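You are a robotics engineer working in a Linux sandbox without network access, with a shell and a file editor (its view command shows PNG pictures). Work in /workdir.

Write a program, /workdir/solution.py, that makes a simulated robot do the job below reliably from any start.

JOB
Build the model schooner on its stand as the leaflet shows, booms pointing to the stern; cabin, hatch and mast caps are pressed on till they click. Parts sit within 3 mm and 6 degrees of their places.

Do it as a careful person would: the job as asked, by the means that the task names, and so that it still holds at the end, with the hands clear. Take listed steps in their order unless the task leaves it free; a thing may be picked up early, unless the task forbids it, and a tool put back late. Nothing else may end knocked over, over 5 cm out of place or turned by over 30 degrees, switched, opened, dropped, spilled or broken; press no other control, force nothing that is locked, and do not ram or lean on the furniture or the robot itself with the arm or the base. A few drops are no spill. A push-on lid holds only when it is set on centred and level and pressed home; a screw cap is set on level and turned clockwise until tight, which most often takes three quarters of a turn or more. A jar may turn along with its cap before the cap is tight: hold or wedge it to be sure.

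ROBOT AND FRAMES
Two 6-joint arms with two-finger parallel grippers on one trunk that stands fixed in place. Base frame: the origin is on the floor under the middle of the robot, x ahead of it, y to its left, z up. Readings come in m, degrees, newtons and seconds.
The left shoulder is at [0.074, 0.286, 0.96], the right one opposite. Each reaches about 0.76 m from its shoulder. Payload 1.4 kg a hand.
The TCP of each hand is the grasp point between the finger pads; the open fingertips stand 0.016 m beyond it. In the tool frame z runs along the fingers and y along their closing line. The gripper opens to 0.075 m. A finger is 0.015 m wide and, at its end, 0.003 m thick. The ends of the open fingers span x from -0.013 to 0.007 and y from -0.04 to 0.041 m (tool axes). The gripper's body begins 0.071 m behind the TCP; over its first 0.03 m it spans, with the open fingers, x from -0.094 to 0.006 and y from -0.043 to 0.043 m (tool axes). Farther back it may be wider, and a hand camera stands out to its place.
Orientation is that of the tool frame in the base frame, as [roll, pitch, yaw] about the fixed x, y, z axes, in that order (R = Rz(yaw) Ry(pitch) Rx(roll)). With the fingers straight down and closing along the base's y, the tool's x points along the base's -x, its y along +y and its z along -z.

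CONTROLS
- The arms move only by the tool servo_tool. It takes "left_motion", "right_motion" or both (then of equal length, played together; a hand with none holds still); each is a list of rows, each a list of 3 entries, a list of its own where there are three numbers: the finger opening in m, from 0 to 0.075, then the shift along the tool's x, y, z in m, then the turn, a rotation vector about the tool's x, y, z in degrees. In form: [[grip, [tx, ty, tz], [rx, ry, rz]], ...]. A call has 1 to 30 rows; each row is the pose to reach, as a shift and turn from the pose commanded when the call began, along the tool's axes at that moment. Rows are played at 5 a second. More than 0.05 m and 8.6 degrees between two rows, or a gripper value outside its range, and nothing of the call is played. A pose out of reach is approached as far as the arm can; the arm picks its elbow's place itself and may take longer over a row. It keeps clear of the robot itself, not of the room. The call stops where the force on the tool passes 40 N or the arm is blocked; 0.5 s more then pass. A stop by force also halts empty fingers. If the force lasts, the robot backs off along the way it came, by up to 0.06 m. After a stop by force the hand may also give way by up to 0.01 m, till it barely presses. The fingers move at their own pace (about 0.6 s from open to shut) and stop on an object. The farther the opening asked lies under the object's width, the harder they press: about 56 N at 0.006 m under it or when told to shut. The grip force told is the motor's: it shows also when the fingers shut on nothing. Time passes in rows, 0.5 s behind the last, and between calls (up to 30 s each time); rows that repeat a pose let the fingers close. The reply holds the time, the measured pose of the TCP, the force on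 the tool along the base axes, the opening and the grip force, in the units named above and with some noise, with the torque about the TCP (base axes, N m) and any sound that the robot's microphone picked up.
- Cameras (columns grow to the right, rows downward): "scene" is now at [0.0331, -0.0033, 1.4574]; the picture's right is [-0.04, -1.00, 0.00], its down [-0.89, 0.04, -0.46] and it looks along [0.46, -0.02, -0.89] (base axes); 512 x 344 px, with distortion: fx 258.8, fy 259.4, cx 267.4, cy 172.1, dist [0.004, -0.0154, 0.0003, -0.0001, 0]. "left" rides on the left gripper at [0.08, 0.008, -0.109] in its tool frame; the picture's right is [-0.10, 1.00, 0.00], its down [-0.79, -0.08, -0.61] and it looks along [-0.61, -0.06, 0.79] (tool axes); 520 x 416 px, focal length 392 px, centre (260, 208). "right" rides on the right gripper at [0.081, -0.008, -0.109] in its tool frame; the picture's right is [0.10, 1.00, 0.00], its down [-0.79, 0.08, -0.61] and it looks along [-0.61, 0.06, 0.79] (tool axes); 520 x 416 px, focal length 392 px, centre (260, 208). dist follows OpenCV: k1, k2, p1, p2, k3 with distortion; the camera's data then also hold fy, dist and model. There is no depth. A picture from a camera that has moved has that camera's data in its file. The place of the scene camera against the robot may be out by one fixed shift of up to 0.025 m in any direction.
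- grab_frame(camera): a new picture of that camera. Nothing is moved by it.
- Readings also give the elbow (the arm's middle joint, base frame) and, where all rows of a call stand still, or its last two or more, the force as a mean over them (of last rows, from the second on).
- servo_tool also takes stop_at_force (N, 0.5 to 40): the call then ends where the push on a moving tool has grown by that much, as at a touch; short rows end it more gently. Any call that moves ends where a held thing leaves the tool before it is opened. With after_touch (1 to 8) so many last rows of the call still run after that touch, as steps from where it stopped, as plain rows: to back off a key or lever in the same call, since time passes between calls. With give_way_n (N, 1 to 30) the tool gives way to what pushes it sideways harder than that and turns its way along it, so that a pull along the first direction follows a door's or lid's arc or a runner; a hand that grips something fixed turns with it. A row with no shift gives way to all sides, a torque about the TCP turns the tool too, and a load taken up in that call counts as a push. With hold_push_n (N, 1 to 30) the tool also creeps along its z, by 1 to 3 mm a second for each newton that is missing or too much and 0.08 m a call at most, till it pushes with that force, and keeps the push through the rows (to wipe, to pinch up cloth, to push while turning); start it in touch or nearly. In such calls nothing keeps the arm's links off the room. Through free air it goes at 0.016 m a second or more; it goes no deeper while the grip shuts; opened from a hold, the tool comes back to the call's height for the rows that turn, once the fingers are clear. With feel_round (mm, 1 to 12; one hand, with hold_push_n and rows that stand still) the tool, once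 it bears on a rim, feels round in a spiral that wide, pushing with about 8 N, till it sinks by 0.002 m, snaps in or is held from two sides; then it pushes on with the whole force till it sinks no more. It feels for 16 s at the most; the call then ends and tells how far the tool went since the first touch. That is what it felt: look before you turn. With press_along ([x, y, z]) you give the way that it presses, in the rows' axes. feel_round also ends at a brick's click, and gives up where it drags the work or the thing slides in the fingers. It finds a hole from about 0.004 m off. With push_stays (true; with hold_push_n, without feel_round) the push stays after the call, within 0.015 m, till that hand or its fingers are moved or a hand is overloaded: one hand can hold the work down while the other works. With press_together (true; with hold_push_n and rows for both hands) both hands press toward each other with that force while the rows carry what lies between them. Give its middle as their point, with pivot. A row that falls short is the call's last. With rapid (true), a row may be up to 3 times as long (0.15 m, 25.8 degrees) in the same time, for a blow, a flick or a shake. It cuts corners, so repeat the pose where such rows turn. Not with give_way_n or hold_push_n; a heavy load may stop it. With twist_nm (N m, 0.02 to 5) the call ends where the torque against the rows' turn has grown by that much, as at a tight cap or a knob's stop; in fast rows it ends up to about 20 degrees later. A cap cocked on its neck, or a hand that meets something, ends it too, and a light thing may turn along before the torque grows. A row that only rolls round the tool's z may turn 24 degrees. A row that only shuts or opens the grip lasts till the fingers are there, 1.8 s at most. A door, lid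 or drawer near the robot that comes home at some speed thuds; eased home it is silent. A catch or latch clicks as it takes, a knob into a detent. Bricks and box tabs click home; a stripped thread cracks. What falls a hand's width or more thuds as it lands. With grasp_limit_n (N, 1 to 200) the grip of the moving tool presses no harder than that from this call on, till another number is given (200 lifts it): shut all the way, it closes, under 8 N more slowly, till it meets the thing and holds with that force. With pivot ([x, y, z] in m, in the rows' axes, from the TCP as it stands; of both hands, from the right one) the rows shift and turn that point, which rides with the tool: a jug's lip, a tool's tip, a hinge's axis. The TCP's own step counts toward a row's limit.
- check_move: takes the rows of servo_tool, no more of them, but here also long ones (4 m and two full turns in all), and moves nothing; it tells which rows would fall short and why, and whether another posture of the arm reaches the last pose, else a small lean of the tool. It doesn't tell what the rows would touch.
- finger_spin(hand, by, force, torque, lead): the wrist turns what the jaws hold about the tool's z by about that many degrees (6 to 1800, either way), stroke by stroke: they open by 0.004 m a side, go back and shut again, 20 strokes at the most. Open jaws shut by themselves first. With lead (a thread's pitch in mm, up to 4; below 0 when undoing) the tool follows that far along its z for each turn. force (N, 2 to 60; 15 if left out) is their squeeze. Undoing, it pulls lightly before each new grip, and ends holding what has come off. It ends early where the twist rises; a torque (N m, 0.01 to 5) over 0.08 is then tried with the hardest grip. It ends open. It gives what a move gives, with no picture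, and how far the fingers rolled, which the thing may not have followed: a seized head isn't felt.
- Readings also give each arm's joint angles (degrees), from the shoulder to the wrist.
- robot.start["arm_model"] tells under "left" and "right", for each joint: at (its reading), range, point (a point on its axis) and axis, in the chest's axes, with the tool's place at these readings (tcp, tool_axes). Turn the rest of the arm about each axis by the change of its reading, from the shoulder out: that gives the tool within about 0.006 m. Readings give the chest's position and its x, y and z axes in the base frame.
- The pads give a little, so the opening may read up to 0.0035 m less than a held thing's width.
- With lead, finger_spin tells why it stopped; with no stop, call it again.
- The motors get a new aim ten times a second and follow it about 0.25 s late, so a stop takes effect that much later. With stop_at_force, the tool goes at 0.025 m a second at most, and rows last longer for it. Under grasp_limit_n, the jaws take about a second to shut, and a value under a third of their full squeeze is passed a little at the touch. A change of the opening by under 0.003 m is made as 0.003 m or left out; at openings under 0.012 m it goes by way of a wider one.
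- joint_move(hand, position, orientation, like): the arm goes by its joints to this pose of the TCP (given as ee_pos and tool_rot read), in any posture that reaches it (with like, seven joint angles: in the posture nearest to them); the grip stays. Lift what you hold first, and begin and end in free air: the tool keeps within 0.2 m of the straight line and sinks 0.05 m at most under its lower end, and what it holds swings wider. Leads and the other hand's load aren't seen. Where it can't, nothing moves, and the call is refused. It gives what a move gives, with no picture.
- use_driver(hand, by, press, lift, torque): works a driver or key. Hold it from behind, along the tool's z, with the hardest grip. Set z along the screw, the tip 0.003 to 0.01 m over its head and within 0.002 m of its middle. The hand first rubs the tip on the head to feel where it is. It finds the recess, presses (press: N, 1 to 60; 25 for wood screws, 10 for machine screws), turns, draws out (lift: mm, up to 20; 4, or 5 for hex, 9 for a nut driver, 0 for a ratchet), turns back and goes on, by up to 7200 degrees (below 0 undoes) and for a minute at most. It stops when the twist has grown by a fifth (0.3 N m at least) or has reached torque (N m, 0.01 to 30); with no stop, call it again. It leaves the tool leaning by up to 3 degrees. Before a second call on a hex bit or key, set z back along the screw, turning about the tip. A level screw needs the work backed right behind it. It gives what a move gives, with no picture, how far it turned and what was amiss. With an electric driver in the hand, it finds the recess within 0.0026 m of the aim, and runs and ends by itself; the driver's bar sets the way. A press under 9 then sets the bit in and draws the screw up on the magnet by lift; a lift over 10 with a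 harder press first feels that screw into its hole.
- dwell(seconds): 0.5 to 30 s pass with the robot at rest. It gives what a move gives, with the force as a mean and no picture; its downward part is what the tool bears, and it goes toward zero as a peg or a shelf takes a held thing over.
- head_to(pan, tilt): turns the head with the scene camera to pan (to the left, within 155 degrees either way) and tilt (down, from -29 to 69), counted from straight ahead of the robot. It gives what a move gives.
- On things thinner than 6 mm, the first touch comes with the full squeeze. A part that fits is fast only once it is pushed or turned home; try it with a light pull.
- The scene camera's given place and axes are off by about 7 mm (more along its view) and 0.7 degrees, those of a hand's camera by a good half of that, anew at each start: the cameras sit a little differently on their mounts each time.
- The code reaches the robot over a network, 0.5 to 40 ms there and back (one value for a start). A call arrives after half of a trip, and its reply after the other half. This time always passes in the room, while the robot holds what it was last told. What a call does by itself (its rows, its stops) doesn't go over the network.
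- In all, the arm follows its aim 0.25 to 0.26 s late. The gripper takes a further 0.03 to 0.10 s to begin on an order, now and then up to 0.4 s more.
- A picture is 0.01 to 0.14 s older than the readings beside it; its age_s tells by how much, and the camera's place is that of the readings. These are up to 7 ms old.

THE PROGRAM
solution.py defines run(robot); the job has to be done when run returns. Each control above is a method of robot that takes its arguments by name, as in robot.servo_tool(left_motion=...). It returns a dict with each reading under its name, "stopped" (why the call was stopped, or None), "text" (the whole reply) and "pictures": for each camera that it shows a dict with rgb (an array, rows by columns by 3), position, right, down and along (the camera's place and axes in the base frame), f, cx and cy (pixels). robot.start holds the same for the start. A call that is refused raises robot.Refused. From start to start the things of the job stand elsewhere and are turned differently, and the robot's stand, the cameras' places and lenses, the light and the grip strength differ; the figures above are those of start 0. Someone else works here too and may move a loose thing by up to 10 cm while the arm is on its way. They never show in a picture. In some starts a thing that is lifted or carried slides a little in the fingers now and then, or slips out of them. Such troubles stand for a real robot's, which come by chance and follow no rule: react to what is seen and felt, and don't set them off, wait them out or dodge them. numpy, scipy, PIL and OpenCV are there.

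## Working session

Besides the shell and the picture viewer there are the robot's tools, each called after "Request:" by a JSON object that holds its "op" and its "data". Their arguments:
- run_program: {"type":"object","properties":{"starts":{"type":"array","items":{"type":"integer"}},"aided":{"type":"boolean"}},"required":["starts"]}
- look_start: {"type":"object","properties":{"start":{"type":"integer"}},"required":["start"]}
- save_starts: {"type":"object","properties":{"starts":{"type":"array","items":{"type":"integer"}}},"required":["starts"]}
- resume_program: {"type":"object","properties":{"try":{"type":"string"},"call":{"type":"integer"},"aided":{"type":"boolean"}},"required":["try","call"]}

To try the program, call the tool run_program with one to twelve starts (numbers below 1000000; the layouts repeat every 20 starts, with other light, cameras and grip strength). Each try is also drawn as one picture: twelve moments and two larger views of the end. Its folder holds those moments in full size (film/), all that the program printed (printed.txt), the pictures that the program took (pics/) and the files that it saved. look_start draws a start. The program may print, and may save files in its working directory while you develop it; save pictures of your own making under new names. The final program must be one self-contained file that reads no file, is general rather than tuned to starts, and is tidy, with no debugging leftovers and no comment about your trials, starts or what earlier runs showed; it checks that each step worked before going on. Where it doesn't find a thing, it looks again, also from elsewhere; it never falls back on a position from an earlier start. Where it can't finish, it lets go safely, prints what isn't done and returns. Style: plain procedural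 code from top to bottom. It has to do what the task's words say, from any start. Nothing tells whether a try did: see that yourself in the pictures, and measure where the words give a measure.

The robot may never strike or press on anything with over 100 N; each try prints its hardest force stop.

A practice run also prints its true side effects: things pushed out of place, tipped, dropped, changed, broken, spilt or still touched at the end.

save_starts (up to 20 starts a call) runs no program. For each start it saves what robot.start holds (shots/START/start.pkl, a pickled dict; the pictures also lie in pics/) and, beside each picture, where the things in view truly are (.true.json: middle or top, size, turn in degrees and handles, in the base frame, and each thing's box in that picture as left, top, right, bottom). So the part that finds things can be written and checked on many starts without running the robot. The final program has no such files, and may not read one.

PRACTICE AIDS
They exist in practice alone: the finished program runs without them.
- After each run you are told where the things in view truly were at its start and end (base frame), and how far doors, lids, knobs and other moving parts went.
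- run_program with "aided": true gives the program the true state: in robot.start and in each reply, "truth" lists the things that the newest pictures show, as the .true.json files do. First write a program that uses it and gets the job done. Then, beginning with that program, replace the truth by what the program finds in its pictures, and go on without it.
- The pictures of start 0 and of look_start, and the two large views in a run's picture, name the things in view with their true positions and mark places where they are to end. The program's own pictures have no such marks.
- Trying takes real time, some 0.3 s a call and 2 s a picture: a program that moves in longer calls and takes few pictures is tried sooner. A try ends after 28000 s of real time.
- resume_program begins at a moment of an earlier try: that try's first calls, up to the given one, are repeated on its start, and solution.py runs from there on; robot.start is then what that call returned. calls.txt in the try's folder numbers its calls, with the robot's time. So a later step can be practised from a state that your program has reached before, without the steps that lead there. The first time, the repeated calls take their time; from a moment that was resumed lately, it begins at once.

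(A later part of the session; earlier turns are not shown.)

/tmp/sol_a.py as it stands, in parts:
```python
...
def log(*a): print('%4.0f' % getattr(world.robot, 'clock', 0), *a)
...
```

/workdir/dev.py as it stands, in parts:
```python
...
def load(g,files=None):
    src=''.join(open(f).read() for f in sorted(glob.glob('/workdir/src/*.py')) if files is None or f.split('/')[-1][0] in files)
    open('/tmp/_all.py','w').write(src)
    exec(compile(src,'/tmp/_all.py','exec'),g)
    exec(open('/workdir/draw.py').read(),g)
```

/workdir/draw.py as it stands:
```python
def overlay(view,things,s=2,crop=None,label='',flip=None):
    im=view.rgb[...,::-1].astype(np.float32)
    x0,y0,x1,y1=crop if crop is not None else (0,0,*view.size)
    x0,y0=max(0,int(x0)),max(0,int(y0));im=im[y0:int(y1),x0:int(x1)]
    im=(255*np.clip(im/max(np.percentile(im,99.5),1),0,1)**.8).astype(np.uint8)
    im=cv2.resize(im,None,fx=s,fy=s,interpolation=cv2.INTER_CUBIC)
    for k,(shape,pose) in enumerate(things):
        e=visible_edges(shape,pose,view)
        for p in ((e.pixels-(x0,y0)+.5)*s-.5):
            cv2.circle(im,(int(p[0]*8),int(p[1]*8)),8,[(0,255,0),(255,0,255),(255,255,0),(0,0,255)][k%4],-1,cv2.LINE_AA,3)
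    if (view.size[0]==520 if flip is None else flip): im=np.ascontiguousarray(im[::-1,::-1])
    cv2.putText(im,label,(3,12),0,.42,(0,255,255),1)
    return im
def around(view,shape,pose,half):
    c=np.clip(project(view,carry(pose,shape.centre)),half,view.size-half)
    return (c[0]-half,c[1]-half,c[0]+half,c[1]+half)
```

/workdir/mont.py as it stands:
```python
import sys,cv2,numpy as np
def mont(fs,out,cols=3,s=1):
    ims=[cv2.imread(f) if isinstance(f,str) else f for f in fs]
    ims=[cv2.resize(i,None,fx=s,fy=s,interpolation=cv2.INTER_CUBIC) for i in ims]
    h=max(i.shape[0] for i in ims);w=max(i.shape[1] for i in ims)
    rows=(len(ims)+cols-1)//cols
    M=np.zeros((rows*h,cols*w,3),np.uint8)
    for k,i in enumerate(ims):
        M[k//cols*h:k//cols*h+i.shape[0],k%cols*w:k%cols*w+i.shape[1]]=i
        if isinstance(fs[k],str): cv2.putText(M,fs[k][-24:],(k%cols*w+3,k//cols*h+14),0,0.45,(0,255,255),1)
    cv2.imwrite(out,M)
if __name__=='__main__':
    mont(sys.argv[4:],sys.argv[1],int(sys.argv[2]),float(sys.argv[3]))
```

```bash
cd /workdir; cat src/j_main.py; cat devlog.py
```

```text
# ---------------------------------------------------------------- keeping track of things

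SMALL = ("large gaff", "cabin", "hatch", "bowsprit", "cap", "cask", "helm", "mast", "jib", "small gaff")


def slab(xs, ys, top, pose=np.eye(4)):
    """A block that stands on the table, given in metres."""
    return block(np.divide(xs, MM), np.divide(ys, MM), (700, top / MM), 60), pose


def rope_off(things, margin=0.1):
    """Keeps the hands out of where these things may have got to."""
    corners = np.vstack([carry(pose, shape.corners) for shape, pose in placed(things)])
    (x, y, _), (far_x, far_y, _) = corners.min(0) - margin, corners.max(0) + margin
    world.fixtures["unseen"] = slab((x, far_x), (y, far_y), TRAY_TOP + (0.11 if named("stand") == [] or "stand" in [thing.name for thing in things] else 0.015))


def note_walls():
    """The leaflet leans on the wall behind the table; at each side, another wall or table may begin just beyond the things."""
    sideways = np.concatenate([carry(pose_of(thing), thing.shape.corners)[:, 1] for thing in world.things] + [(-0.5, 0.45)])
    world.fixtures["left"] = slab((0, 0.9), sideways.max() + (0.02, 0.1), 1.4)
    world.fixtures["right"] = slab((0, 0.9), sideways.min() - (0.2, 0.12), 0.9)
    world.fixtures["back"] = slab((0.68, 0.9), (-0.7, 0.7), 1.3)
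    for leaflet in named("leaflet"):
        world.fixtures["back"] = slab((0.15, 0.25), (-0.9, 0.9), 1.4, shifted(pose_of(leaflet), -Z * pose_of(leaflet)[2, 3]))


def table_cells():
    """The cells of the map where a part may lie."""
    places = MAP.places.reshape(-1, 3) + Z * 0.01
    free = (places[:, 0] > 0.17) & (places[:, 1] > -0.66)
    for shape, pose in (world.fixtures["left"], world.fixtures["back"]) if named("leaflet") else ():
        free &= clearance(shape, carry(inverse(pose), places)) > -0.05 * (shape is world.fixtures["left"][0])
    free = free.reshape(MAP.size[::-1])
    return free & ~cells_near(named("leaflet"), 0) if named("leaflet") else free


def look_from_the_head():
    """Finds the big things in a picture of the whole table."""
    world.robot.head_to(pan=0, tilt=62)
    view = scene_picture()
    for name in filter(is_missing, BIG):
        for fit in candidates([view], name, MAP.places[..., 0] > 0.17)[:1]:
            log("  scene", name, round(fit.score, 2))  #D
            if fit.score > 0.75:
                pose = resting(name, turn(Z * heading(fit.pose[:3, 0])), carry(fit.pose, SHAPES[name].centre) * (1, 1, 0) + Z * TABLE)
                thing = add_thing(name, pose, spread((40, 40, 0.1), (0.05, 0.05, 5)))
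                learn(thing, view.camera, *evidence(fit, pose, spread(1.5, 1)))
                aim_view(view)
    view.fits = {}; say("scene", None, view)  #D


def stock_tray():
    """The kit comes with the masts, the jib and the small gaff in their places on the tray; later views check that."""
    for name in ("mast", "jib", "small gaff"):
        for place in tray_stations(name):
            if is_missing(name):
                add_thing(name, place.local, spread((0.6, 0.6, 0.2), (0.7, 0.7, 0.1 if name == "mast" else 3)), place.parent, place)


def confirm(thing):
    """Looks for a thing where it was last seen, from up to three sides. Returns whether it is there."""
    earlier, laden = [], any(other.parent is thing for other in world.things)
    slip = (thing, spread((40, 40, 0.1), (0.1, 0.1, 12)), frame(middle_of(thing))) if laden and thing.name == "stand" else shove_of(thing)
    for _ in range(2 + laden):
        arm = go_to_see([thing], middle_of(thing), 0.2 + (1.3 + laden) * min(thing.shape.radius, 0.12), earlier)
        if arm:
            view = look(arm, slip)
            say("confirm", thing, view)  #D
            earlier.append(view.pose[:3, 3])
            if shows(view, thing) and view.fits[thing].score > 0.55:
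                thing.confirmed = True
                return True
    return False


def search(names, wanted, most):
    """Surveys the wanted cells of the map with the hands' cameras and finds the missing things of these names."""
    if any(map(is_missing, names)):
        find(names, survey(wanted & table_cells(), most), wanted & table_cells())


def search_everywhere(names):
    world.fixtures["unseen"] = slab((0.15, 0.9), (-0.7, 0.7), TRAY_TOP + (0.11 if is_missing("stand") or is_missing("large gaff") else 0.015))
    search(names, MAP.places[..., 0] < 0.8, 7)
    del world.fixtures["unseen"]


def look_round():
    """Calibrates the cameras and finds the kit, with the hands high till all tall things are known."""
    note_walls()
    world.fixtures["unseen"] = slab((0.15, 0.9), (-0.7, 0.7), TRAY_TOP + 0.13)
    for arm in world.arms.values():
        park(arm)
        calibrate_mount(arm)
    look_from_the_head()
    stock_tray()
    note_walls()
    views = []
    for arm in world.arms.values():
        plain = [thing for thing in world.things if thing.name in BIG[:4]]
        for thing in sorted(plain, key=lambda thing: norm(middle_of(thing) - arm.parent.local[:3, 3]))[:3]:
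            if go_to_see([thing], middle_of(thing), 0.38, arms=[arm]):
                views.append(look(arm))
                say("lock", thing, views[-1])  #D
        park(arm)
    kit = [thing for thing in world.things if thing.name != "leaflet"]
    wanted = table_cells() & (cells_near(kit, 0.15) if len(kit) > 8 else True)
    views += survey(wanted, 6)
    for thing in list(world.things):
        if thing.name != "leaflet" and thing in world.things and not any(shows(view, thing) for view in views) and not confirm(thing):
            forget(thing)
    lacked_tray, world.lost = is_missing("tray"), []
    find(BIG, views, wanted)
    if lacked_tray:
        stock_tray()
    note_walls()
    for tray in named("tray"):
        find(["large gaff"], views, cells_near([tray], 0))
    find(["large gaff"], views, wanted)
    if not is_missing("large gaff"):
        world.fixtures["unseen"] = slab((0.15, 0.9), (-0.7, 0.7), TRAY_TOP + 0.015)
    find(SMALL[1:], views, wanted)
    search_everywhere(BIG + SMALL)
    note_walls()
    report_things()  #D


def take_stock():
    """Frees a held part, and looks again for all that isn't where it was."""
    world.fixtures.pop("unseen", None)
    for load in filter(None, map(load_of, world.arms.values())):
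        check_hold(load)
        if load.socket:
            lift(load)
    doubted = [thing for thing in world.things if thing.misses >= 2 and thing.parent not in world.arms.values()
               and (is_loose(thing) or thing.name == "stand")]
    for arm in world.arms.values() if doubted or world.lost else ():
        park(arm)
    for thing in doubted:
        rope_off([thing])
        if thing.misses >= 2 and not confirm(thing):
            if world.fitted and thing.name == "stand":
                raise Trouble("the stand isn't where it was")
            forget(thing)
    while world.lost:
        lost = world.lost.pop()
        rope_off([lost])
        search([lost.name], cells_near([lost], 0.13), 2)
        search_everywhere([lost.name])
        report_things()  #D
    world.fixtures.pop("unseen", None)


def need(name):
    """The loose things of this name; they are looked for if none is known."""
    for _ in range(2):
        things = [thing for thing in named(name) if thing not in world.fitted.values()]
        if things:
            return things
        search_everywhere([name])
    raise Trouble("the %s can't be found" % name)


# ---------------------------------------------------------------- making room

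def neighbours_of(thing, distance):
    """The loose things within that distance, the nearest first."""
    gaps = {other: apart(*placed([other, thing]), distance) for other in world.things if other is not thing and is_loose(other)}
    return sorted((other for other in gaps if gaps[other] < distance), key=gaps.get)


def lies_on(other, thing):
    """Whether lifting the thing would lift the other one too."""
    return not other.socket and not thing.socket and middle_of(other)[2] > middle_of(thing)[2] - 0.02 and apart(
        (thing.shape, shifted(pose_of(thing), Z * 0.006)), *placed([other]), 0.01) < min(0, apart(*placed([thing, other]), 0.01) - MM)


def drag_free(thing):
    """Drags a thing to where it has more room and is more easily reached."""
    pose, options = shifted(pose_of(thing), Z * 0.003), []
    around = boxed([(placed(other for other in world.things if other is not thing), 0)])
    on_table = carry(pose, thing.shape.corners)[:, 2].min() < TABLE + 0.008
    for angle, length in itertools.product(np.arange(16) * np.pi / 8, (0.03, 0.06, 0.09)[:3 if on_table else 1]):
        shift = turn(Z * angle) @ X * length
        rooms = [gap([(thing.shape, shifted(pose, shift * share))], around, 0.04, floor=0) for share in np.linspace(0, 1, 5)]
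        place = middle_of(thing) + shift
        if min(rooms[1:]) > min(rooms[0], 0.005) - 0.5 * MM and (world.table @ (*place[:2], 1)).max() < -0.01:
            far = min(norm((place - arm.parent.local[:3, 3])[:2]) for arm in world.arms.values())
            options.append((abs(far - 0.33) + max(0, 0.28 - place[0]) - 1.5 * rooms[-1] + world.random.uniform(0, 0.01), len(options), shift))
    for _, _, shift in sorted(options)[:6]:
        plan = plan_drag(thing, shift)
        if plan:
            return drag(thing, shift, plan)
    raise NoRoute("the %s can't be dragged" % thing.name)


def set_aside(thing):
    """Puts a held thing down anywhere; if the fingers are in the way, from a little above."""
    for height in (0, 0.005, 0.012):
        places = [station(shifted(each.local, Z * height), cost=each.cost, final=True) for each in free_stations(thing, 60)]
        plan = plan_route(thing, [station(pose_of(thing))] + places, 1)
        if plan:
            thing.out = plan.out
            return put_down(thing, plan.to)
    raise Trouble("there is no place to put the %s down" % thing.name)


def put_away(thing, patience=1):
    if thing.parent in world.arms.values():
        return set_aside(thing)
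    move(thing, free_stations(thing, 30, True) or free_stations(thing, 100, True), patience)


def move(thing, stations, patience=2):
    """Transfers a thing; what lies on it goes first, and room is made if there is no way."""
    for load in filter(None, map(load_of, world.arms.values())):
        if load is not thing:
            set_aside(load)
    for other in neighbours_of(thing, 0.004) if patience else ():
        if lies_on(other, thing):
            log("  burden", other.name)  #D
            put_away(other, patience - 1)
    try:
        return transfer(thing, stations)
    except NoRoute:
        if thing.parent in world.arms.values():
            set_aside(thing)
        elif patience:
            make_room(thing)
        raise


def make_room(thing):
    """Drags a far thing nearer; else takes a neighbour away, or drags the thing from it."""
    far = min(norm((middle_of(thing) - arm.parent.local[:3, 3])[:2]) for arm in world.arms.values()) > 0.5
    for other in [thing] * far + neighbours_of(thing, 0.07)[:4] + [thing]:
        try:
            if other is not thing:
                return put_away(other, 0)
            if not thing.socket and "gaff" not in thing.name:
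                return drag_free(thing)
        except NoRoute:
            continue


# ---------------------------------------------------------------- the job

def choose_site():
    """Where to build: athwart the robot, well within the reach of both arms, with little to clear away."""
    stand, tray, options = need("stand")[0], need("tray")[0], []
    world.table = ConvexHull(np.vstack([carry(pose_of(thing), thing.shape.corners)[:, :2] for thing in world.things])).equations
    now = *pose_of(stand)[:2, 3], heading(pose_of(stand)[:3, 0]) / DEG
    for x, y, yaw in [now, *world.random.uniform((0.36, -0.1, -115), (0.5, 0.18, -70), (300, 3))]:
        site = frame((x, y, TABLE), turn(Z * yaw * DEG))
        cost = ((x - 0.42) / 0.05) ** 2 + (y / 0.08) ** 2 + ((yaw + 95) / 25) ** 2 + 1.5 * bool(options)
        cost += sum(100 if thing is tray or thing.socket else 3 if thing.name in PLANKS else 1.5
                    for thing in world.things if thing is not stand and in_the_yard(thing.name, pose_of(thing), site))
        options.append((cost, len(options), site))
    world.site = min(options)[2]
    log("site", world.site[:2, 3] * 1000, round(heading(world.site[:, 0]) / DEG), round(min(options)[0], 1))  #D


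def clear_the_yard(but=None):
    for thing in list(world.things):
        if is_loose(thing) and thing is not but and not thing.socket and in_the_yard(thing.name, pose_of(thing), world.site, 0.7):
            put_away(thing, 2)


def place_the_stand():
    stand, place = need("stand")[0], station(world.site, final=True)
    if stand.parent or np.any(np.greater(error_of(stand, place), (0.02, 10 * DEG))):
        clear_the_yard()
        move(stand, [place])
    world.site = pose_of(stand)


def is_within(thing, place, share=1.0):
    return np.all(np.less(error_of(thing, place), (2.3 * MM * share, 3.6 * DEG * share)))


def is_seated(thing, place, eyes):
    """Looks from two sides whether a part sits as it should."""
    earlier = []
    loosen(thing, spread((0.3, 0.3, 1), (0.5, 0.5, 2)))
    for eye in [*eyes, None, None]:
        if len(earlier) < 2:
            eye = eye or go_to_see([thing], middle_of(thing), 0.2 + thing.shape.radius, earlier)
        if len(earlier) < 2 and eye:
            view = look(eye, *map(shove_of, named("stand")), (thing, spread((2, 2, 6), (4, 4, 10))))
            say("check", thing, view, place.parent)  #D
            earlier += [view.pose[:3, 3]] * shows(view, thing)
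    thing.misses = 0 if earlier else 2
    report_seat(thing, place)  #D
    return earlier and is_within(thing, place)


def note_fitted(seat, thing, place):
    """The part is where its seat puts it, but for what play it has there."""
    free = thing.name in ("cabin", "hatch", "small gaff", "large gaff") + ROUND
    yaw = heading((inverse(pose_of(place)) @ pose_of(thing))[:3, 0]) * free
    doubt = spread((0.2, 0.2, 0.15), (0.4, 0.4, 0.1) if thing.name == "mast" else (0.15, 0.15, 0.2 if thing.name in PLANKS else 1))
    reset(thing, place.parent, place.local @ frame(axes=turn(Z * yaw)), doubt)
    world.fitted[seat] = thing


def fit_part(seat):
    """Brings a part to its seat, or goes on with one that is partly there, and checks it."""
    if not world.fitted and not any(thing.socket for thing in named("keel")):
        place_the_stand()
    stations = seat_stations(seat)
    place, world.site = stations[0], pose_of(named("stand")[0])
    thing = min(need(SEATS[seat][0]), key=lambda thing: (thing.parent not in world.arms.values(), beside(thing, place)))
    if not is_in_line(thing, place):
        clear_the_yard(thing)
        eyes = move(thing, stations)
    elif thing.name in CLICKING and not thing.clicked and error_of(thing, place)[1] < 3.6 * DEG:
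        eyes = press_on(thing)
    else:
        eyes = [] if is_within(thing, place) else adjust(thing, place)
    if not is_seated(thing, place, eyes):
        raise Trouble("the %s doesn't sit as it should" % seat)
    if thing.name in CLICKING and not thing.clicked:
        raise Trouble("the %s hasn't clicked" % seat)
    note_fitted(seat, thing, place)
    log("FITTED", seat)  #D


def check_the_ship():
    """Looks the ship over from both sides; what has come out of place counts as not fitted again."""
    parts = {seat: part for seat, part in world.fitted.items() if part.name not in (*PLANKS, "mast")}
    for part in parts.values():
        loosen(part, spread((0.2, 0.2, 0.7), (0.3, 0.3, 5 if "gaff" in part.name else 1)))
    middle, views = middle_of(world.fitted["deck"]) + Z * 0.05, []
    for arm in world.arms.values():
        if go_to_see([parts["large gaff"], parts["jib"]], middle, 0.34, [view.pose[:3, 3] for view in views], arms=[arm]):
            views.append(look(arm, *map(shove_of, named("stand"))))
            say("ship", world.fitted["deck"], views[-1])  #D
    for seat, part in parts.items():
        place = seat_stations(seat)[0]
        if not (any(shows(view, part) for view in views) and is_within(part, place) or is_seated(part, place, [])):
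            del world.fitted[seat]


def persist(step, *arguments):
    """Does a step; after trouble it takes stock and tries again."""
    for _ in range(10):
        try:
            take_stock()
            return step(*arguments)
        except Trouble as trouble:
            print("Trouble:", trouble)
            log("TROUBLE")  #D
    raise Trouble("a step has failed again and again")


def empty_hands():
    for arm in world.arms.values():
        if load_of(arm):
            set_aside(load_of(arm))
    for arm in world.arms.values():
        park(arm)


def run(robot):
    begin(robot)
    try:
        persist(look_round)
        persist(choose_site)
        for _ in range(3):
            for seat in SEATS:
                if seat not in world.fitted:
                    persist(fit_part, seat)
            persist(check_the_ship)
            if len(world.fitted) == len(SEATS):
                break
    except Trouble as trouble:
        print("Giving up:", trouble)
    try:
        persist(empty_hands)
    except Trouble:
        print("The hands couldn't be cleared.")
    missing = [seat for seat in SEATS if seat not in world.fitted]
    print("Not done: " + ", ".join(missing) if missing else "The schooner is built.")


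import pickle as _pickle, time as _time, traceback as _tb
TRUE = {'model stand':'stand','model cask':'cask','model bowsprit':'bowsprit','model cabin':'cabin','cargo hatch':'hatch','model mast':'mast','large gaff sail':'large gaff','small gaff sail':'small gaff','jib sail':'jib','model helm':'helm','black keel':'keel','red hull plank':'red plank','white hull plank':'white plank','yellow hull plank':'yellow plank','blue hull plank':'blue plank','model deck':'deck','mast cap':'cap'}
def log(*a): print('%4.0f' % getattr(world.robot, 'clock', 0), *a)
def _truth(thing, pool=None):
    c = middle_of(thing)
    return min((t for t in (world.robot.truth if pool is None else pool) if TRUE.get(t['name']) == thing.name), key=lambda t: norm(np.array(t['centre']) - c), default=None)
def _err(thing, pool=None):
    t = _truth(thing, pool)
    return [] if t is None else ['err', ((np.array(t['centre']) - middle_of(thing)) * 1000).round().astype(int)]
def _shot(what, thing, view, n=None, extra=()):
    world.robot.shots.append(dict(n=n or world.robot.pics, what=what, thing=thing.name if thing else '', rgb=view.rgb, pose=view.pose if extra else pose_of(view.camera), focal=view.focal, centre=view.centre,
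        things=[(t.name, pose_of(t), t is thing) for t in world.things] + list(extra), arms={h: (a.parent.local, a.q, a.width) for h, a in world.arms.items()}, hand=getattr(view.camera.parent, 'name', 'scene')))
def say(what, thing, view, *more):
    out = []
    for t in dict.fromkeys(t for t in (thing, *more) if t):
        f = view.fits.get(t)
        out.append(t.name[:6] + (' %s%.2f/%.2f/%.0f s%.0f' % ('' if f.good else 'BAD ', f.support, f.score, f.count, f.surprise) if f else ' unseen'))
    bad = [t.name[:6] for t, f in view.fits.items() if not f.good and t is not thing]
    log('  #%d' % view.number, what, *out, 'n%d' % len(view.fits), *(['bad', *bad] if bad else []), *(_err(thing) if thing else []))
    _shot(what, thing, view, view.number)
def say_fits(name, pose, fits, views):
    log('  inspect', name, pose[:3, 3] * 1000, *['#%d' % v.number for v in views], *['%s %.2f/%.2f/%.0f' % (f.name, f.support, f.score, f.merit) for f in fits[:1] + [f for f in fits if norm(step_between(f.pose, fits[0].pose)[3:]) > .5 or f.name != fits[0].name][:1]])
    for v in views: _shot('inspect ' + name, None, v, v.number, [(f.name, f.pose, True) for f in fits[:1]] or [(name, pose, True)])
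def report_things():
    pool = list(world.robot.seen.values())
    out = [(t.name[:6], *_err(t, pool)[1:]) for t in world.things if t.name not in ('tray', 'leaflet') and t not in world.fitted.values()]
    log('THINGS missing', [n for n in SHAPES if is_missing(n)], 'off', *[o for o in out if len(o) < 2 or norm(o[1]) > 3.5])
def report_seat(thing, place):
    t = _truth(thing)
    e = min((step_between(pose_of(place) @ s, pose_of(thing)) for s in spins_of(thing.name)), key=lambda s: norm(s[3:]))
    log('  seat', thing.name, e * (1000, 1000, 1000, 57, 57, 57), *(['true', (np.array(t['centre']) - carry(pose_of(place), thing.shape.centre)) * 1000, 'yaw', round(wrap(t['yaw'] * DEG - heading(pose_of(place)[:3, 0])) / DEG), 'tilt', t['tilt']] if t else []))
_make_view = make_view
def make_view(picture):
    v = _make_view(picture); v.number = getattr(world.robot, 'pics', 0) if hasattr(world, 'robot') else 0
    return v
class _Log:
    def __init__(self, robot):
        self._robot, self.start, self.Refused, self.log = robot, robot.start, robot.Refused, []
        self.clock = 0; self.pics = 0; self.truth = []; self.shots = []; self.seen = {}; self.t0 = _time.time()
        self.log.append(dict(call='start', reply=robot.start))
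    def __getattr__(self, name):
        def call(**kw):
            if LIMIT and self.clock > LIMIT: raise KeyboardInterrupt
            reply = getattr(self._robot, name)(**kw)
            self.clock = reply.get('clock', self.clock)
            if name == 'grab_frame':
                self.pics += 1; self.truth = reply.get('truth') or []
                for t in self.truth: self.seen[t['name'], tuple(np.round(np.array(t['centre'][:2]) / .03)) if TRUE.get(t['name']) in ROUND else 0] = t
            small = {k: v for k, v in reply.items() if k != 'pictures'}
            self.log.append(dict(call=name, kw=kw, reply=small, pic=self.pics, command={h: a.command.copy() for h, a in getattr(world, 'arms', {}).items()}))
            return reply
        return call
_run = run
def run(robot):
    np.set_printoptions(precision=1, suppress=True, linewidth=200)
    lg = _Log(robot)
    try: _run(lg)
    except KeyboardInterrupt: print('LIMIT')
    except Exception: print('CRASH', _tb.format_exc()[-1500:])
    for s in lg.shots: s['rgb'] = cv2.imencode('.jpg', s['rgb'], [1, 97])[1]
    _pickle.dump(lg.log, open('log.pkl', 'wb')); _pickle.dump(lg.shots, open('shots.pkl', 'wb'))
    print('END clock', lg.clock, 'pics', lg.pics, 'calls', len(lg.log), 'real', round(_time.time() - lg.t0), 'cpu', round(_time.process_time()), 'fitted', len(world.fitted))
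    print('\n' * 2100)
```

```bash
cd /workdir; ls runs | tail -30; ls runs/014_start114 | head; ls runs/014_start114/pics | head -5; grep -v '^$' runs/014_start114/printed.txt | sed -n '95,190p' | cut -c1-170
```

```text
007_start8
008_start16
008_start3
008_start9
009_start7
010_start100
010_start101
010_start102
010_start103
010_start104
010_start105
010_start106
010_start107
010_start108
010_start109
010_start110
010_start111
011_start101
011_start102
011_start106
011_start109
012_start101
012_start102
012_start106
013_start102
013_start122
014_start112
014_start113
014_start114
014_start115
calls.txt
film
film.png
log.pkl
pics
printed.txt
shots.pkl
solution.py
000_left.json
000_left.png
000_right.json
000_right.png
000_scene.json
 469   grip miss [-0.2  0.3  0.7]
 470   width 24.3 of 25.9 moved [ 0.8 -0.6  0.2]
 471   #67 lifted keel 0.43/0.74/66 s5 n3 err [ 5 -4  1]
 474   slipped stand 0.84 0.95 [-0.3  1.7  0.  -0.  -0.   0.2]
 474   #68 over keel 0.42/0.76/66 s2 stand 0.66/0.95/74 s3 n11 bad bowspr err [ 5 -4  0]
 480   #69 right keel 0.48/0.70/121 s0 stand 0.56/0.83/239 s14 n7 err [ 5 -4  1]
 480   seen [ 0.6  2.1 14.2  0.6  2.3 14.3]
 483   run in 1.4 4.2
 485   run in 0.7 8.7
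 485   slipped stand 0.84 0.92 [-0.1  1.1  0.1 -0.1 -0.   0. ]
 485   #70 right keel 0.54/0.78/119 s5 stand 0.61/0.88/241 s2 n7 err [ 5 -4  0]
 485   #71 left keel 0.38/0.71/66 s2 stand 0.65/0.92/75 s3 n11 bad bowspr err [ 5 -4  0]
 485   seen [1.9 0.4 9.6 1.9 0.7 9.6]
 488   run in 2.8 8.5
 490   run in 1.4 5.0
 490   #72 right keel 0.47/0.70/121 s3 stand 0.62/0.89/241 s9 n7 err [ 5 -4  0]
 490   #73 left keel 0.38/0.72/66 s1 stand 0.64/0.91/75 s3 n11 bad bowspr hatch err [ 5 -4  0]
 490   seen [-4.3  1.3  3.5 -4.3  0.4  3.9]
 493   run in 2.3 5.6
 496   run in 0.3 4.4
 496   slipped stand 0.85 0.92 [ 0.   1.   0.1 -0.1 -0.   0.1]
 496   #74 right keel 0.53/0.77/120 s3 stand 0.64/0.91/240 s1 n7 err [ 5 -5  0]
 496   #75 left keel 0.41/0.75/66 s1 stand 0.67/0.92/73 s2 n11 bad bowspr err [ 5 -5  0]
 496   seen [ 1.9 -0.9  4.8  1.9 -0.2  5.2]
 499   peck 0 0 [ 2.1  0.2 -1.4  2.1  0.2 -1.9]
 501   peck 0 2.5 [ 1.6  0.3 -2.2  1.6  0.4 -2.8]
 501   slipped keel 0.64 0.81 [-1.1  0.2  0.  -0.3  1.  -0. ]
 501   slipped stand 0.94 1.01 [ 0.   1.   0.1 -0.1 -0.  -0.1]
 501   #76 right keel 0.56/0.81/121 s0 stand 0.65/0.92/228 s6 n7 err [ 4 -5  1]
 501   #77 left keel 0.40/0.75/65 s1 stand 0.76/1.01/74 s2 n11 bad bowspr err [ 4 -5  1]
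 501   seen [ 3.  -1.3 -1.2  3.  -0.8 -0.8]
 505   run in 1.0 7.7
 508   run in 1.1 7.0
 510   run in 0.8 5.9
 512   run in 0.2 7.2
 515   peck 1 0 [ 1.  -0.2 -1.6  1.  -0.3 -2.1]
 517   peck 1 2.5 [ 0.2 -0.4 -2.3  0.2 -0.5 -2.6]
 517   slipped keel 0.73 0.81 [-0.6  0.1  0.1  0.   0.4  0.1]
 517   #78 right keel 0.57/0.81/120 s0 stand 0.67/0.94/228 s5 n7 err [ 5 -4  1]
 517   #79 left keel 0.42/0.77/65 s2 stand 0.72/0.97/74 s1 n11 bad bowspr err [ 5 -4  1]
 517   seen [-0.5 -0.3 -2.2 -0.5 -0.3 -1.9]
 522   run in 0.3 5.3
 524   peck 2 0 [ 0.2 -0.7 -2.   0.2 -1.1 -2. ]
 526   peck 2 2.5 [ -0.8  -1.1 -10.9  -0.8  -1.2 -10.9]
 526   #80 right keel 0.53/0.78/120 s1 stand 0.66/0.92/217 s0 n6 err [ 5 -4  1]
 526   #81 left keel 0.36/0.69/65 s1 stand 0.63/0.90/75 s1 n11 bad bowspr hatch err [ 5 -4  1]
 526   seen [ -0.3  -1.3 -10.9  -0.3  -1.5 -10.7]
 529   down 0 [-0.6 -1.  42.9 -0.6 -1.1 42.8]
 531   down 0 [-0.6 -1.1 15.9 -0.6 -1.3 15.6]
 534   down 0 [-0.1 -1.7 -0.1 -0.1 -1.7 -0.3]
 538   #82 check keel 0.55/0.80/77 s0 stand 0.62/0.86/146 s1 n7 err [ 6 -4  1]
CRASH Traceback (most recent call last):
  File "solution.py", line 2681, in run
    try: _run(lg)
         ~~~~^^^^
  File "solution.py", line 2611, in run
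    persist(fit_part, seat)
    ~~~~~~~^^^^^^^^^^^^^^^^
  File "solution.py", line 2588, in persist
    return step(*arguments)
  File "solution.py", line 2559, in fit_part
    if not is_seated(thing, place, eyes):
           ~~~~~~~~~^^^^^^^^^^^^^^^^^^^^
  File "solution.py", line 2530, in is_seated
    earlier += [view.pose[:3, 3]] * shows(view, thing)
               ~~~~~~~~~~~~~~~~~~~^~~~~~~~~~~~~~~~~~~~
TypeError: can't multiply sequence by non-int of type 'numpy.bool'
END clock 537.7 pics 82 calls 226 real 913 cpu 142 fitted 0
```

```bash
cd /workdir; cat dev.py jl.py shv.py; cat runs/014_start114/pics/$(ls runs/014_start114/pics | grep json | sed -n 10p); python - <<'E'
import pickle
L=pickle.load(open('runs/014_start114/log.pkl','rb'))
print(len(L)); 
for e in L[1:8]: print(e['call'], list(e['reply'].keys()))
print(L[0]['reply'].keys())
E
head -20 runs/014_start114/calls.txt
```

```text
import pickle,glob,sys,time
import numpy as np
np.set_printoptions(precision=3, suppress=True, linewidth=200)
def load(g,files=None):
    src=''.join(open(f).read() for f in sorted(glob.glob('/workdir/src/*.py')) if files is None or f.split('/')[-1][0] in files)
    open('/tmp/_all.py','w').write(src)
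    exec(compile(src,'/tmp/_all.py','exec'),g)
    exec(open('/workdir/draw.py').read(),g)
"""jl.py RUN t0 t1 hand: joint readings and aims per call"""
import dev;dev.load(globals());from dev import *
L=pickle.load(open('runs/'+sys.argv[1]+'/log.pkl','rb'));t0,t1=map(float,sys.argv[2:4]);h=sys.argv[4]
np.set_printoptions(precision=2,suppress=True,linewidth=200,sign=' ')
last=None;t=0
for k,l in enumerate(L[1:-1],1):
    r=l['reply'];t=r.get('clock',t)
    if t0<=t<=t1:
        if h+'_ee_pos' not in r: print(k,l['call'],l['kw'],list(r)[:8]);continue
        T=read_tool(r,h);q=joints_for(SHOULDERS[h],T);aim=joints_for(SHOULDERS[h],L[k+1]['command'][h])
        print(k,'%.1f'%t,l['call'][:5],len(l['kw'].get(h+'_motion',[])),T[:3,3]*1000,'q',q/DEG,'lag',(aim-q)/DEG,r['stopped'] or '')
"""shv.py RUN scale cols n[:half] ...  -> v/a.png (overlay of the believed state on logged pictures)"""
import dev;dev.load(globals());from dev import *
from mont import mont
def shot_view(s):
    v=make_view(dict(rgb=s['rgb'] if s['rgb'].ndim==3 else cv2.imdecode(s['rgb'],1),f=s['focal'],cx=s['centre'][0]+.5,cy=s['centre'][1]+.5,position=s['pose'][:3,3],right=s['pose'][:3,0],down=s['pose'][:3,1],along=s['pose'][:3,2]))
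    v.own=[]
    for h,(base,q,w) in s['arms'].items():
        b=arm_bodies(Record(parent=Record(local=base),name=h,q=q,width=w));v.own+=b[:3] if h==s['hand'] else b
    return v
def draw(s,scale,half=None,bare=False):
    v=shot_view(s);T=[(SHAPES[n],p,m) for n,p,m in s['things']];main=[t for t in T if t[2]] or T[:1]
    crop=None
    if half: c=np.clip(project(v,carry(main[0][1],main[0][0].centre*(.3 if main[0][0].radius>.04 else 1))),half,v.size-half);crop=(c[0]-half,c[1]-half,c[0]+half,c[1]+half)
    im=overlay(v,[],scale,crop,flip=False);x0,y0=(int(crop[0]),int(crop[1])) if crop else (0,0)
    for t in ([] if bare else T):
        v.blockers=v.own+[u[:2] for u in T if u is not t]
        for p in (visible_edges(t[0],t[1],v).pixels-(x0,y0)+.5)*scale-.5: cv2.circle(im,(int(p[0]*8),int(p[1]*8)),7,(0,255,0) if t[2] else (255,0,255),-1,cv2.LINE_AA,3)
    if s['hand']!='scene': im=np.ascontiguousarray(im[::-1,::-1])
    cv2.putText(im,'%d %s %s'%(s['n'],s['what'],s['thing']),(3,12),0,.42,(0,255,255),1);return im
if __name__=='__main__':
    ims=[];scale=float(sys.argv[1]);cols=int(sys.argv[2])
    for a in sys.argv[3:]:
        if '_start' in a: S={s['n']:s for s in pickle.load(open('runs/'+a+'/shots.pkl','rb'))};continue
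        n,*h=a.rstrip('b').split(':');ims.append(draw(S[int(n)],scale,int(h[0]) if h else None,a.endswith('b')))
    mont(ims,'v/a.png',cols)
{"position": [0.4118, -0.1486, 1.0342], "right": [-0.703, -0.6822, -0.2011], "down": [-0.6064, 0.427, 0.6707], "along": [-0.3717, 0.5934, -0.7139], "f": 392.5, "cx": 260.0, "cy": 208.0, "age_s": 0.067}226
joint_move ['stopped', 'text', 'clock', 'left_ee_pos', 'left_tool_rot', 'left_force', 'left_wrist_torque', 'left_width', 'left_grasp_force', 'left_joint angles', 'left_elbow', 'right_ee_pos', 'right_tool_rot', 'right_force', 'right_wrist_torque', 'right_width', 'right_grasp_force', 'right_joint angles', 'right_elbow', 'chest position', 'chest axes', 'head pan, tilt', 'truth']
servo_tool ['stopped', 'text', 'clock', 'left_ee_pos', 'left_tool_rot', 'left_force', 'left_wrist_torque', 'left_width', 'left_grasp_force', 'left_joint angles', 'left_elbow', 'right_ee_pos', 'right_tool_rot', 'right_force', 'right_wrist_torque', 'right_width', 'right_grasp_force', 'right_joint angles', 'right_elbow', "left joints allow a turn about the tool's z of", 'chest position', 'chest axes', 'head pan, tilt', 'truth']
grab_frame ['stopped', 'text', 'taken', 'truth']
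joint_move ['stopped', 'text', 'clock', 'left_ee_pos', 'left_tool_rot', 'left_force', 'left_wrist_torque', 'left_width', 'left_grasp_force', 'left_joint angles', 'left_elbow', 'right_ee_pos', 'right_tool_rot', 'right_force', 'right_wrist_torque', 'right_width', 'right_grasp_force', 'right_joint angles', 'right_elbow', 'chest position', 'chest axes', 'head pan, tilt', 'truth']
servo_tool ['stopped', 'text', 'clock', 'left_ee_pos', 'left_tool_rot', 'left_force', 'left_wrist_torque', 'left_width', 'left_grasp_force', 'left_joint angles', 'left_elbow', 'right_ee_pos', 'right_tool_rot', 'right_force', 'right_wrist_torque', 'right_width', 'right_grasp_force', 'right_joint angles', 'right_elbow', "right joints allow a turn about the tool's z of", 'chest position', 'chest axes', 'head pan, tilt', 'truth']
grab_frame ['stopped', 'text', 'taken', 'truth']
head_to ['stopped', 'text', 'clock', 'left_ee_pos', 'left_tool_rot', 'left_force', 'left_wrist_torque', 'left_width', 'left_grasp_force', 'left_joint angles', 'left_elbow', 'right_ee_pos', 'right_tool_rot', 'right_force', 'right_wrist_torque', 'right_width', 'right_grasp_force', 'right_joint angles', 'right_elbow', 'chest position', 'chest axes', 'head pan, tilt', 'truth']
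dict_keys(['stopped', 'text', 'clock', 'left_ee_pos', 'left_tool_rot', 'left_force', 'left_wrist_torque', 'left_width', 'left_grasp_force', 'left_joint angles', 'left_elbow', 'right_ee_pos', 'right_tool_rot', 'right_force', 'right_wrist_torque', 'right_width', 'right_grasp_force', 'right_joint angles', 'right_elbow', 'chest position', 'chest axes', 'head pan, tilt', 'truth', 'pictures', 'arm_model'])
1 0.8 s joint_move
2 4.5 s servo_tool
3 4.5 s grab_frame
4 5.3 s joint_move
5 8.8 s servo_tool
6 8.8 s grab_frame
7 9.9 s head_to
8 9.9 s grab_frame
9 32.1 s servo_tool
10 32.1 s grab_frame
11 36.8 s servo_tool
12 36.8 s grab_frame
13 40.7 s servo_tool
14 40.7 s grab_frame
15 44.3 s servo_tool
16 49.8 s servo_tool
17 49.8 s grab_frame
18 53.8 s servo_tool
19 53.8 s grab_frame
20 60.5 s servo_tool
```

```bash
cd /workdir; cat > rep.py <<'E'
"""Offline replay of a logged try with its own program (or another): g=load(run); play(g,run,hook)"""
import pickle,json,glob,os,sys
import numpy as np, cv2
class End(BaseException): pass
class Replay:
    class Refused(Exception): pass
    def __init__(self,run,strict=True):
        self.dir='/workdir/runs/'+run;self.L=pickle.load(open(self.dir+'/log.pkl','rb'));self.k=0;self.start=self.L[0]['reply'];self.strict=strict
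    def picture(self,k,cam):
        p=json.load(open('%s/pics/%03d_%s.json'%(self.dir,k,cam)));p['rgb']=cv2.imread('%s/pics/%03d_%s.png'%(self.dir,k,cam))[...,::-1].copy();return p
    def __getattr__(self,name):
        def call(**kw):
            self.k+=1
            if self.k>=len(self.L): raise End
            e=self.L[self.k]
            if e['call']!=name: print('DIVERGED',self.k,name,e['call']);raise End
            if self.strict and name=='servo_tool':
                a,b=list(kw.values())[0],list(e['kw'].values())[0]
                if len(a)!=len(b) or np.abs(np.array(a[-1][1])-b[-1][1]).max()>1e-3: print('DIFF',self.k,len(a),len(b),np.array(a[-1][1])-b[-1][1])
            r=dict(e['reply'])
            if name=='grab_frame': r['pictures']={kw['camera']:self.picture(self.k,kw['camera'])}
            return r
        return call
def load(run,path=None):
    g={'__name__':'sol'};path=path or '/workdir/runs/%s/solution.py'%run
    exec(compile(open(path).read(),path,'exec'),g);np.set_printoptions(precision=1,suppress=True,linewidth=220);return g
def play(g,run,strict=True):
    r=Replay(run,strict);lg=g['_Log'](r);g['REPLAY']=r
    try: g['_run'](lg)
    except (End,KeyboardInterrupt): pass
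    return lg
E
cat > t42.py <<'E'
import rep,sys,numpy as np
run=sys.argv[1];t0,t1=map(float,sys.argv[2:4])
g=rep.load(run);W=g['world'];D=np.pi/180
quiet=g['log']
g['log']=lambda *a: quiet(*a) if W.robot.clock>t0 else None
nr=g['note_reading']
def note_reading(arm,tool):
    old=arm.reading.copy();p=g['pose_of'](arm) if hasattr(arm,'q') else None;nr(arm,tool)
    if W.robot.clock>t1: raise rep.End
    if W.robot.clock>t0 and g['load_of'](arm):
        print('      rd',arm.name,g['REPLAY'].L[g['REPLAY'].k]['call'][:5],'dq',np.array2string((arm.reading-old)/D,precision=2),'slack',arm.slack,'move',g['step_between'](p,g['pose_of'](arm))[:3]*1000,'bl',np.array2string(arm.errors[2]/D,precision=2),'dr',np.array2string(arm.errors[3]/D,precision=2))
g['note_reading']=note_reading
st=g['study']
def study(view,*s):
    if W.robot.clock>t0 and g['named']('keel'):
        k,s0=g['named']('keel')[0],g['named']('stand')[0]
        def rel(): return (g['inverse'](g['pose_of'](s0))@g['pose_of'](k))[:3,3]*1000
        def cam(t): return (g['inverse'](g['pose_of'](view.camera))@g['pose_of'](t))[:3,3]*1000
        a=rel(),cam(k),cam(s0),g['pose_of'](s0)[:3,3]*1000;r=st(view,*s)
        print('    look',view.camera.parent.name,'rel',a[0],'->',rel(),'keel in cam',cam(k)-a[1],'stand in cam',cam(s0)-a[2],'stand',g['pose_of'](s0)[:3,3]*1000-a[3]);return r
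    return st(view,*s)
g['study']=study
rep.play(g,run)
E
export OMP_NUM_THREADS=1 OPENBLAS_NUM_THREADS=1; time python t42.py 014_start114 470 530 2>&1 | cut -c1-230
```

```text
Traceback (most recent call last):
  File "/workdir/t42.py", line 23, in <module>
    rep.play(g,run)
    ~~~~~~~~^^^^^^^
  File "/workdir/rep.py", line 29, in play
    try: g['_run'](lg)
         ~~~~~~~~~^^^^
  File "/workdir/runs/014_start114/solution.py", line 2606, in run
    persist(look_round)
    ~~~~~~~^^^^^^^^^^^^
  File "/workdir/runs/014_start114/solution.py", line 2588, in persist
    return step(*arguments)
  File "/workdir/runs/014_start114/solution.py", line 2333, in look_round
    calibrate_mount(arm)
    ~~~~~~~~~~~~~~~^^^^^
  File "/workdir/runs/014_start114/solution.py", line 940, in calibrate_mount
    view, tool = take_picture(arm), pose_of(arm)
                 ~~~~~~~~~~~~^^^^^
  File "/workdir/runs/014_start114/solution.py", line 826, in take_picture
    view = make_view(world.robot.grab_frame(camera=arm.name)["pictures"][arm.name])
                     ~~~~~~~~~~~~~~~~~~~~~~^^^^^^^^^^^^^^^^^
  File "/workdir/runs/014_start114/solution.py", line 2668, in call
    reply = getattr(self._robot, name)(**kw)
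  File "/workdir/rep.py", line 21, in call
    if name=='grab_frame': r['pictures']={kw['camera']:self.picture(self.k,kw['camera'])}
                                                       ~~~~~~~~~~~~^^^^^^^^^^^^^^^^^^^^^
  File "/workdir/rep.py", line 10, in picture
    p=json.load(open('%s/pics/%03d_%s.json'%(self.dir,k,cam)));p['rgb']=cv2.imread('%s/pics/%03d_%s.png'%(self.dir,k,cam))[...,::-1].copy();return p
                ~~~~^^^^^^^^^^^^^^^^^^^^^^^^^^^^^^^^^^^^^^^^^
FileNotFoundError: [Errno 2] No such file or directory: '/workdir/runs/014_start114/pics/006_right.json'
real	0m1.012s
user	0m0.708s
sys	0m0.136s
```

```bash
cd /workdir; ls runs/014_start114/pics | grep png | head -30 | tr '\n' ' '; ls runs/014_start114/pics | grep -c png; python - <<'E'
import pickle
L=pickle.load(open('/workdir/runs/014_start114/log.pkl','rb'))
print([(k,e['kw']['camera'][0]) for k,e in enumerate(L) if e['call']=='grab_frame'][:30])
print(L[6]['reply']['taken'],L[6]['reply']['text'])
print(L[5]['reply']['left_tool_rot'],L[5]['reply']['left_joint angles'],L[5]['reply']['left_ee_pos'])
E
```

```text
000_left.png 000_right.png 000_scene.png 003_left.png 007_right.png 009_scene.png 012_left.png 014_left.png 017_left.png 021_right.png 023_right.png 026_right.png 030_left.png 033_left.png 035_left.png 037_left.png 040_left.png 042_left.png 045_right.png 047_right.png 050_right.png 052_right.png 055_right.png 057_right.png 060_right.png 062_right.png 065_right.png 067_right.png 070_right.png 072_right.png 85
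[(3, 'l'), (6, 'r'), (8, 's'), (10, 'l'), (12, 'l'), (14, 'l'), (17, 'r'), (19, 'r'), (21, 'r'), (24, 'l'), (26, 'l'), (28, 'l'), (30, 'l'), (32, 'l'), (34, 'l'), (36, 'r'), (38, 'r'), (40, 'r'), (42, 'r'), (44, 'r'), (46, 'r'), (48, 'r'), (50, 'r'), (52, 'r'), (54, 'r'), (56, 'r'), (58, 'r'), (60, 'r'), (62, 'r'), (64, 'r')]
 taken
[-178.9, 70.8, -179.3] [-0.1, -24.6, 0.0, 93.9, 39.8, 89.5, 0.2] [0.391, 0.2985, 1.2217]
```

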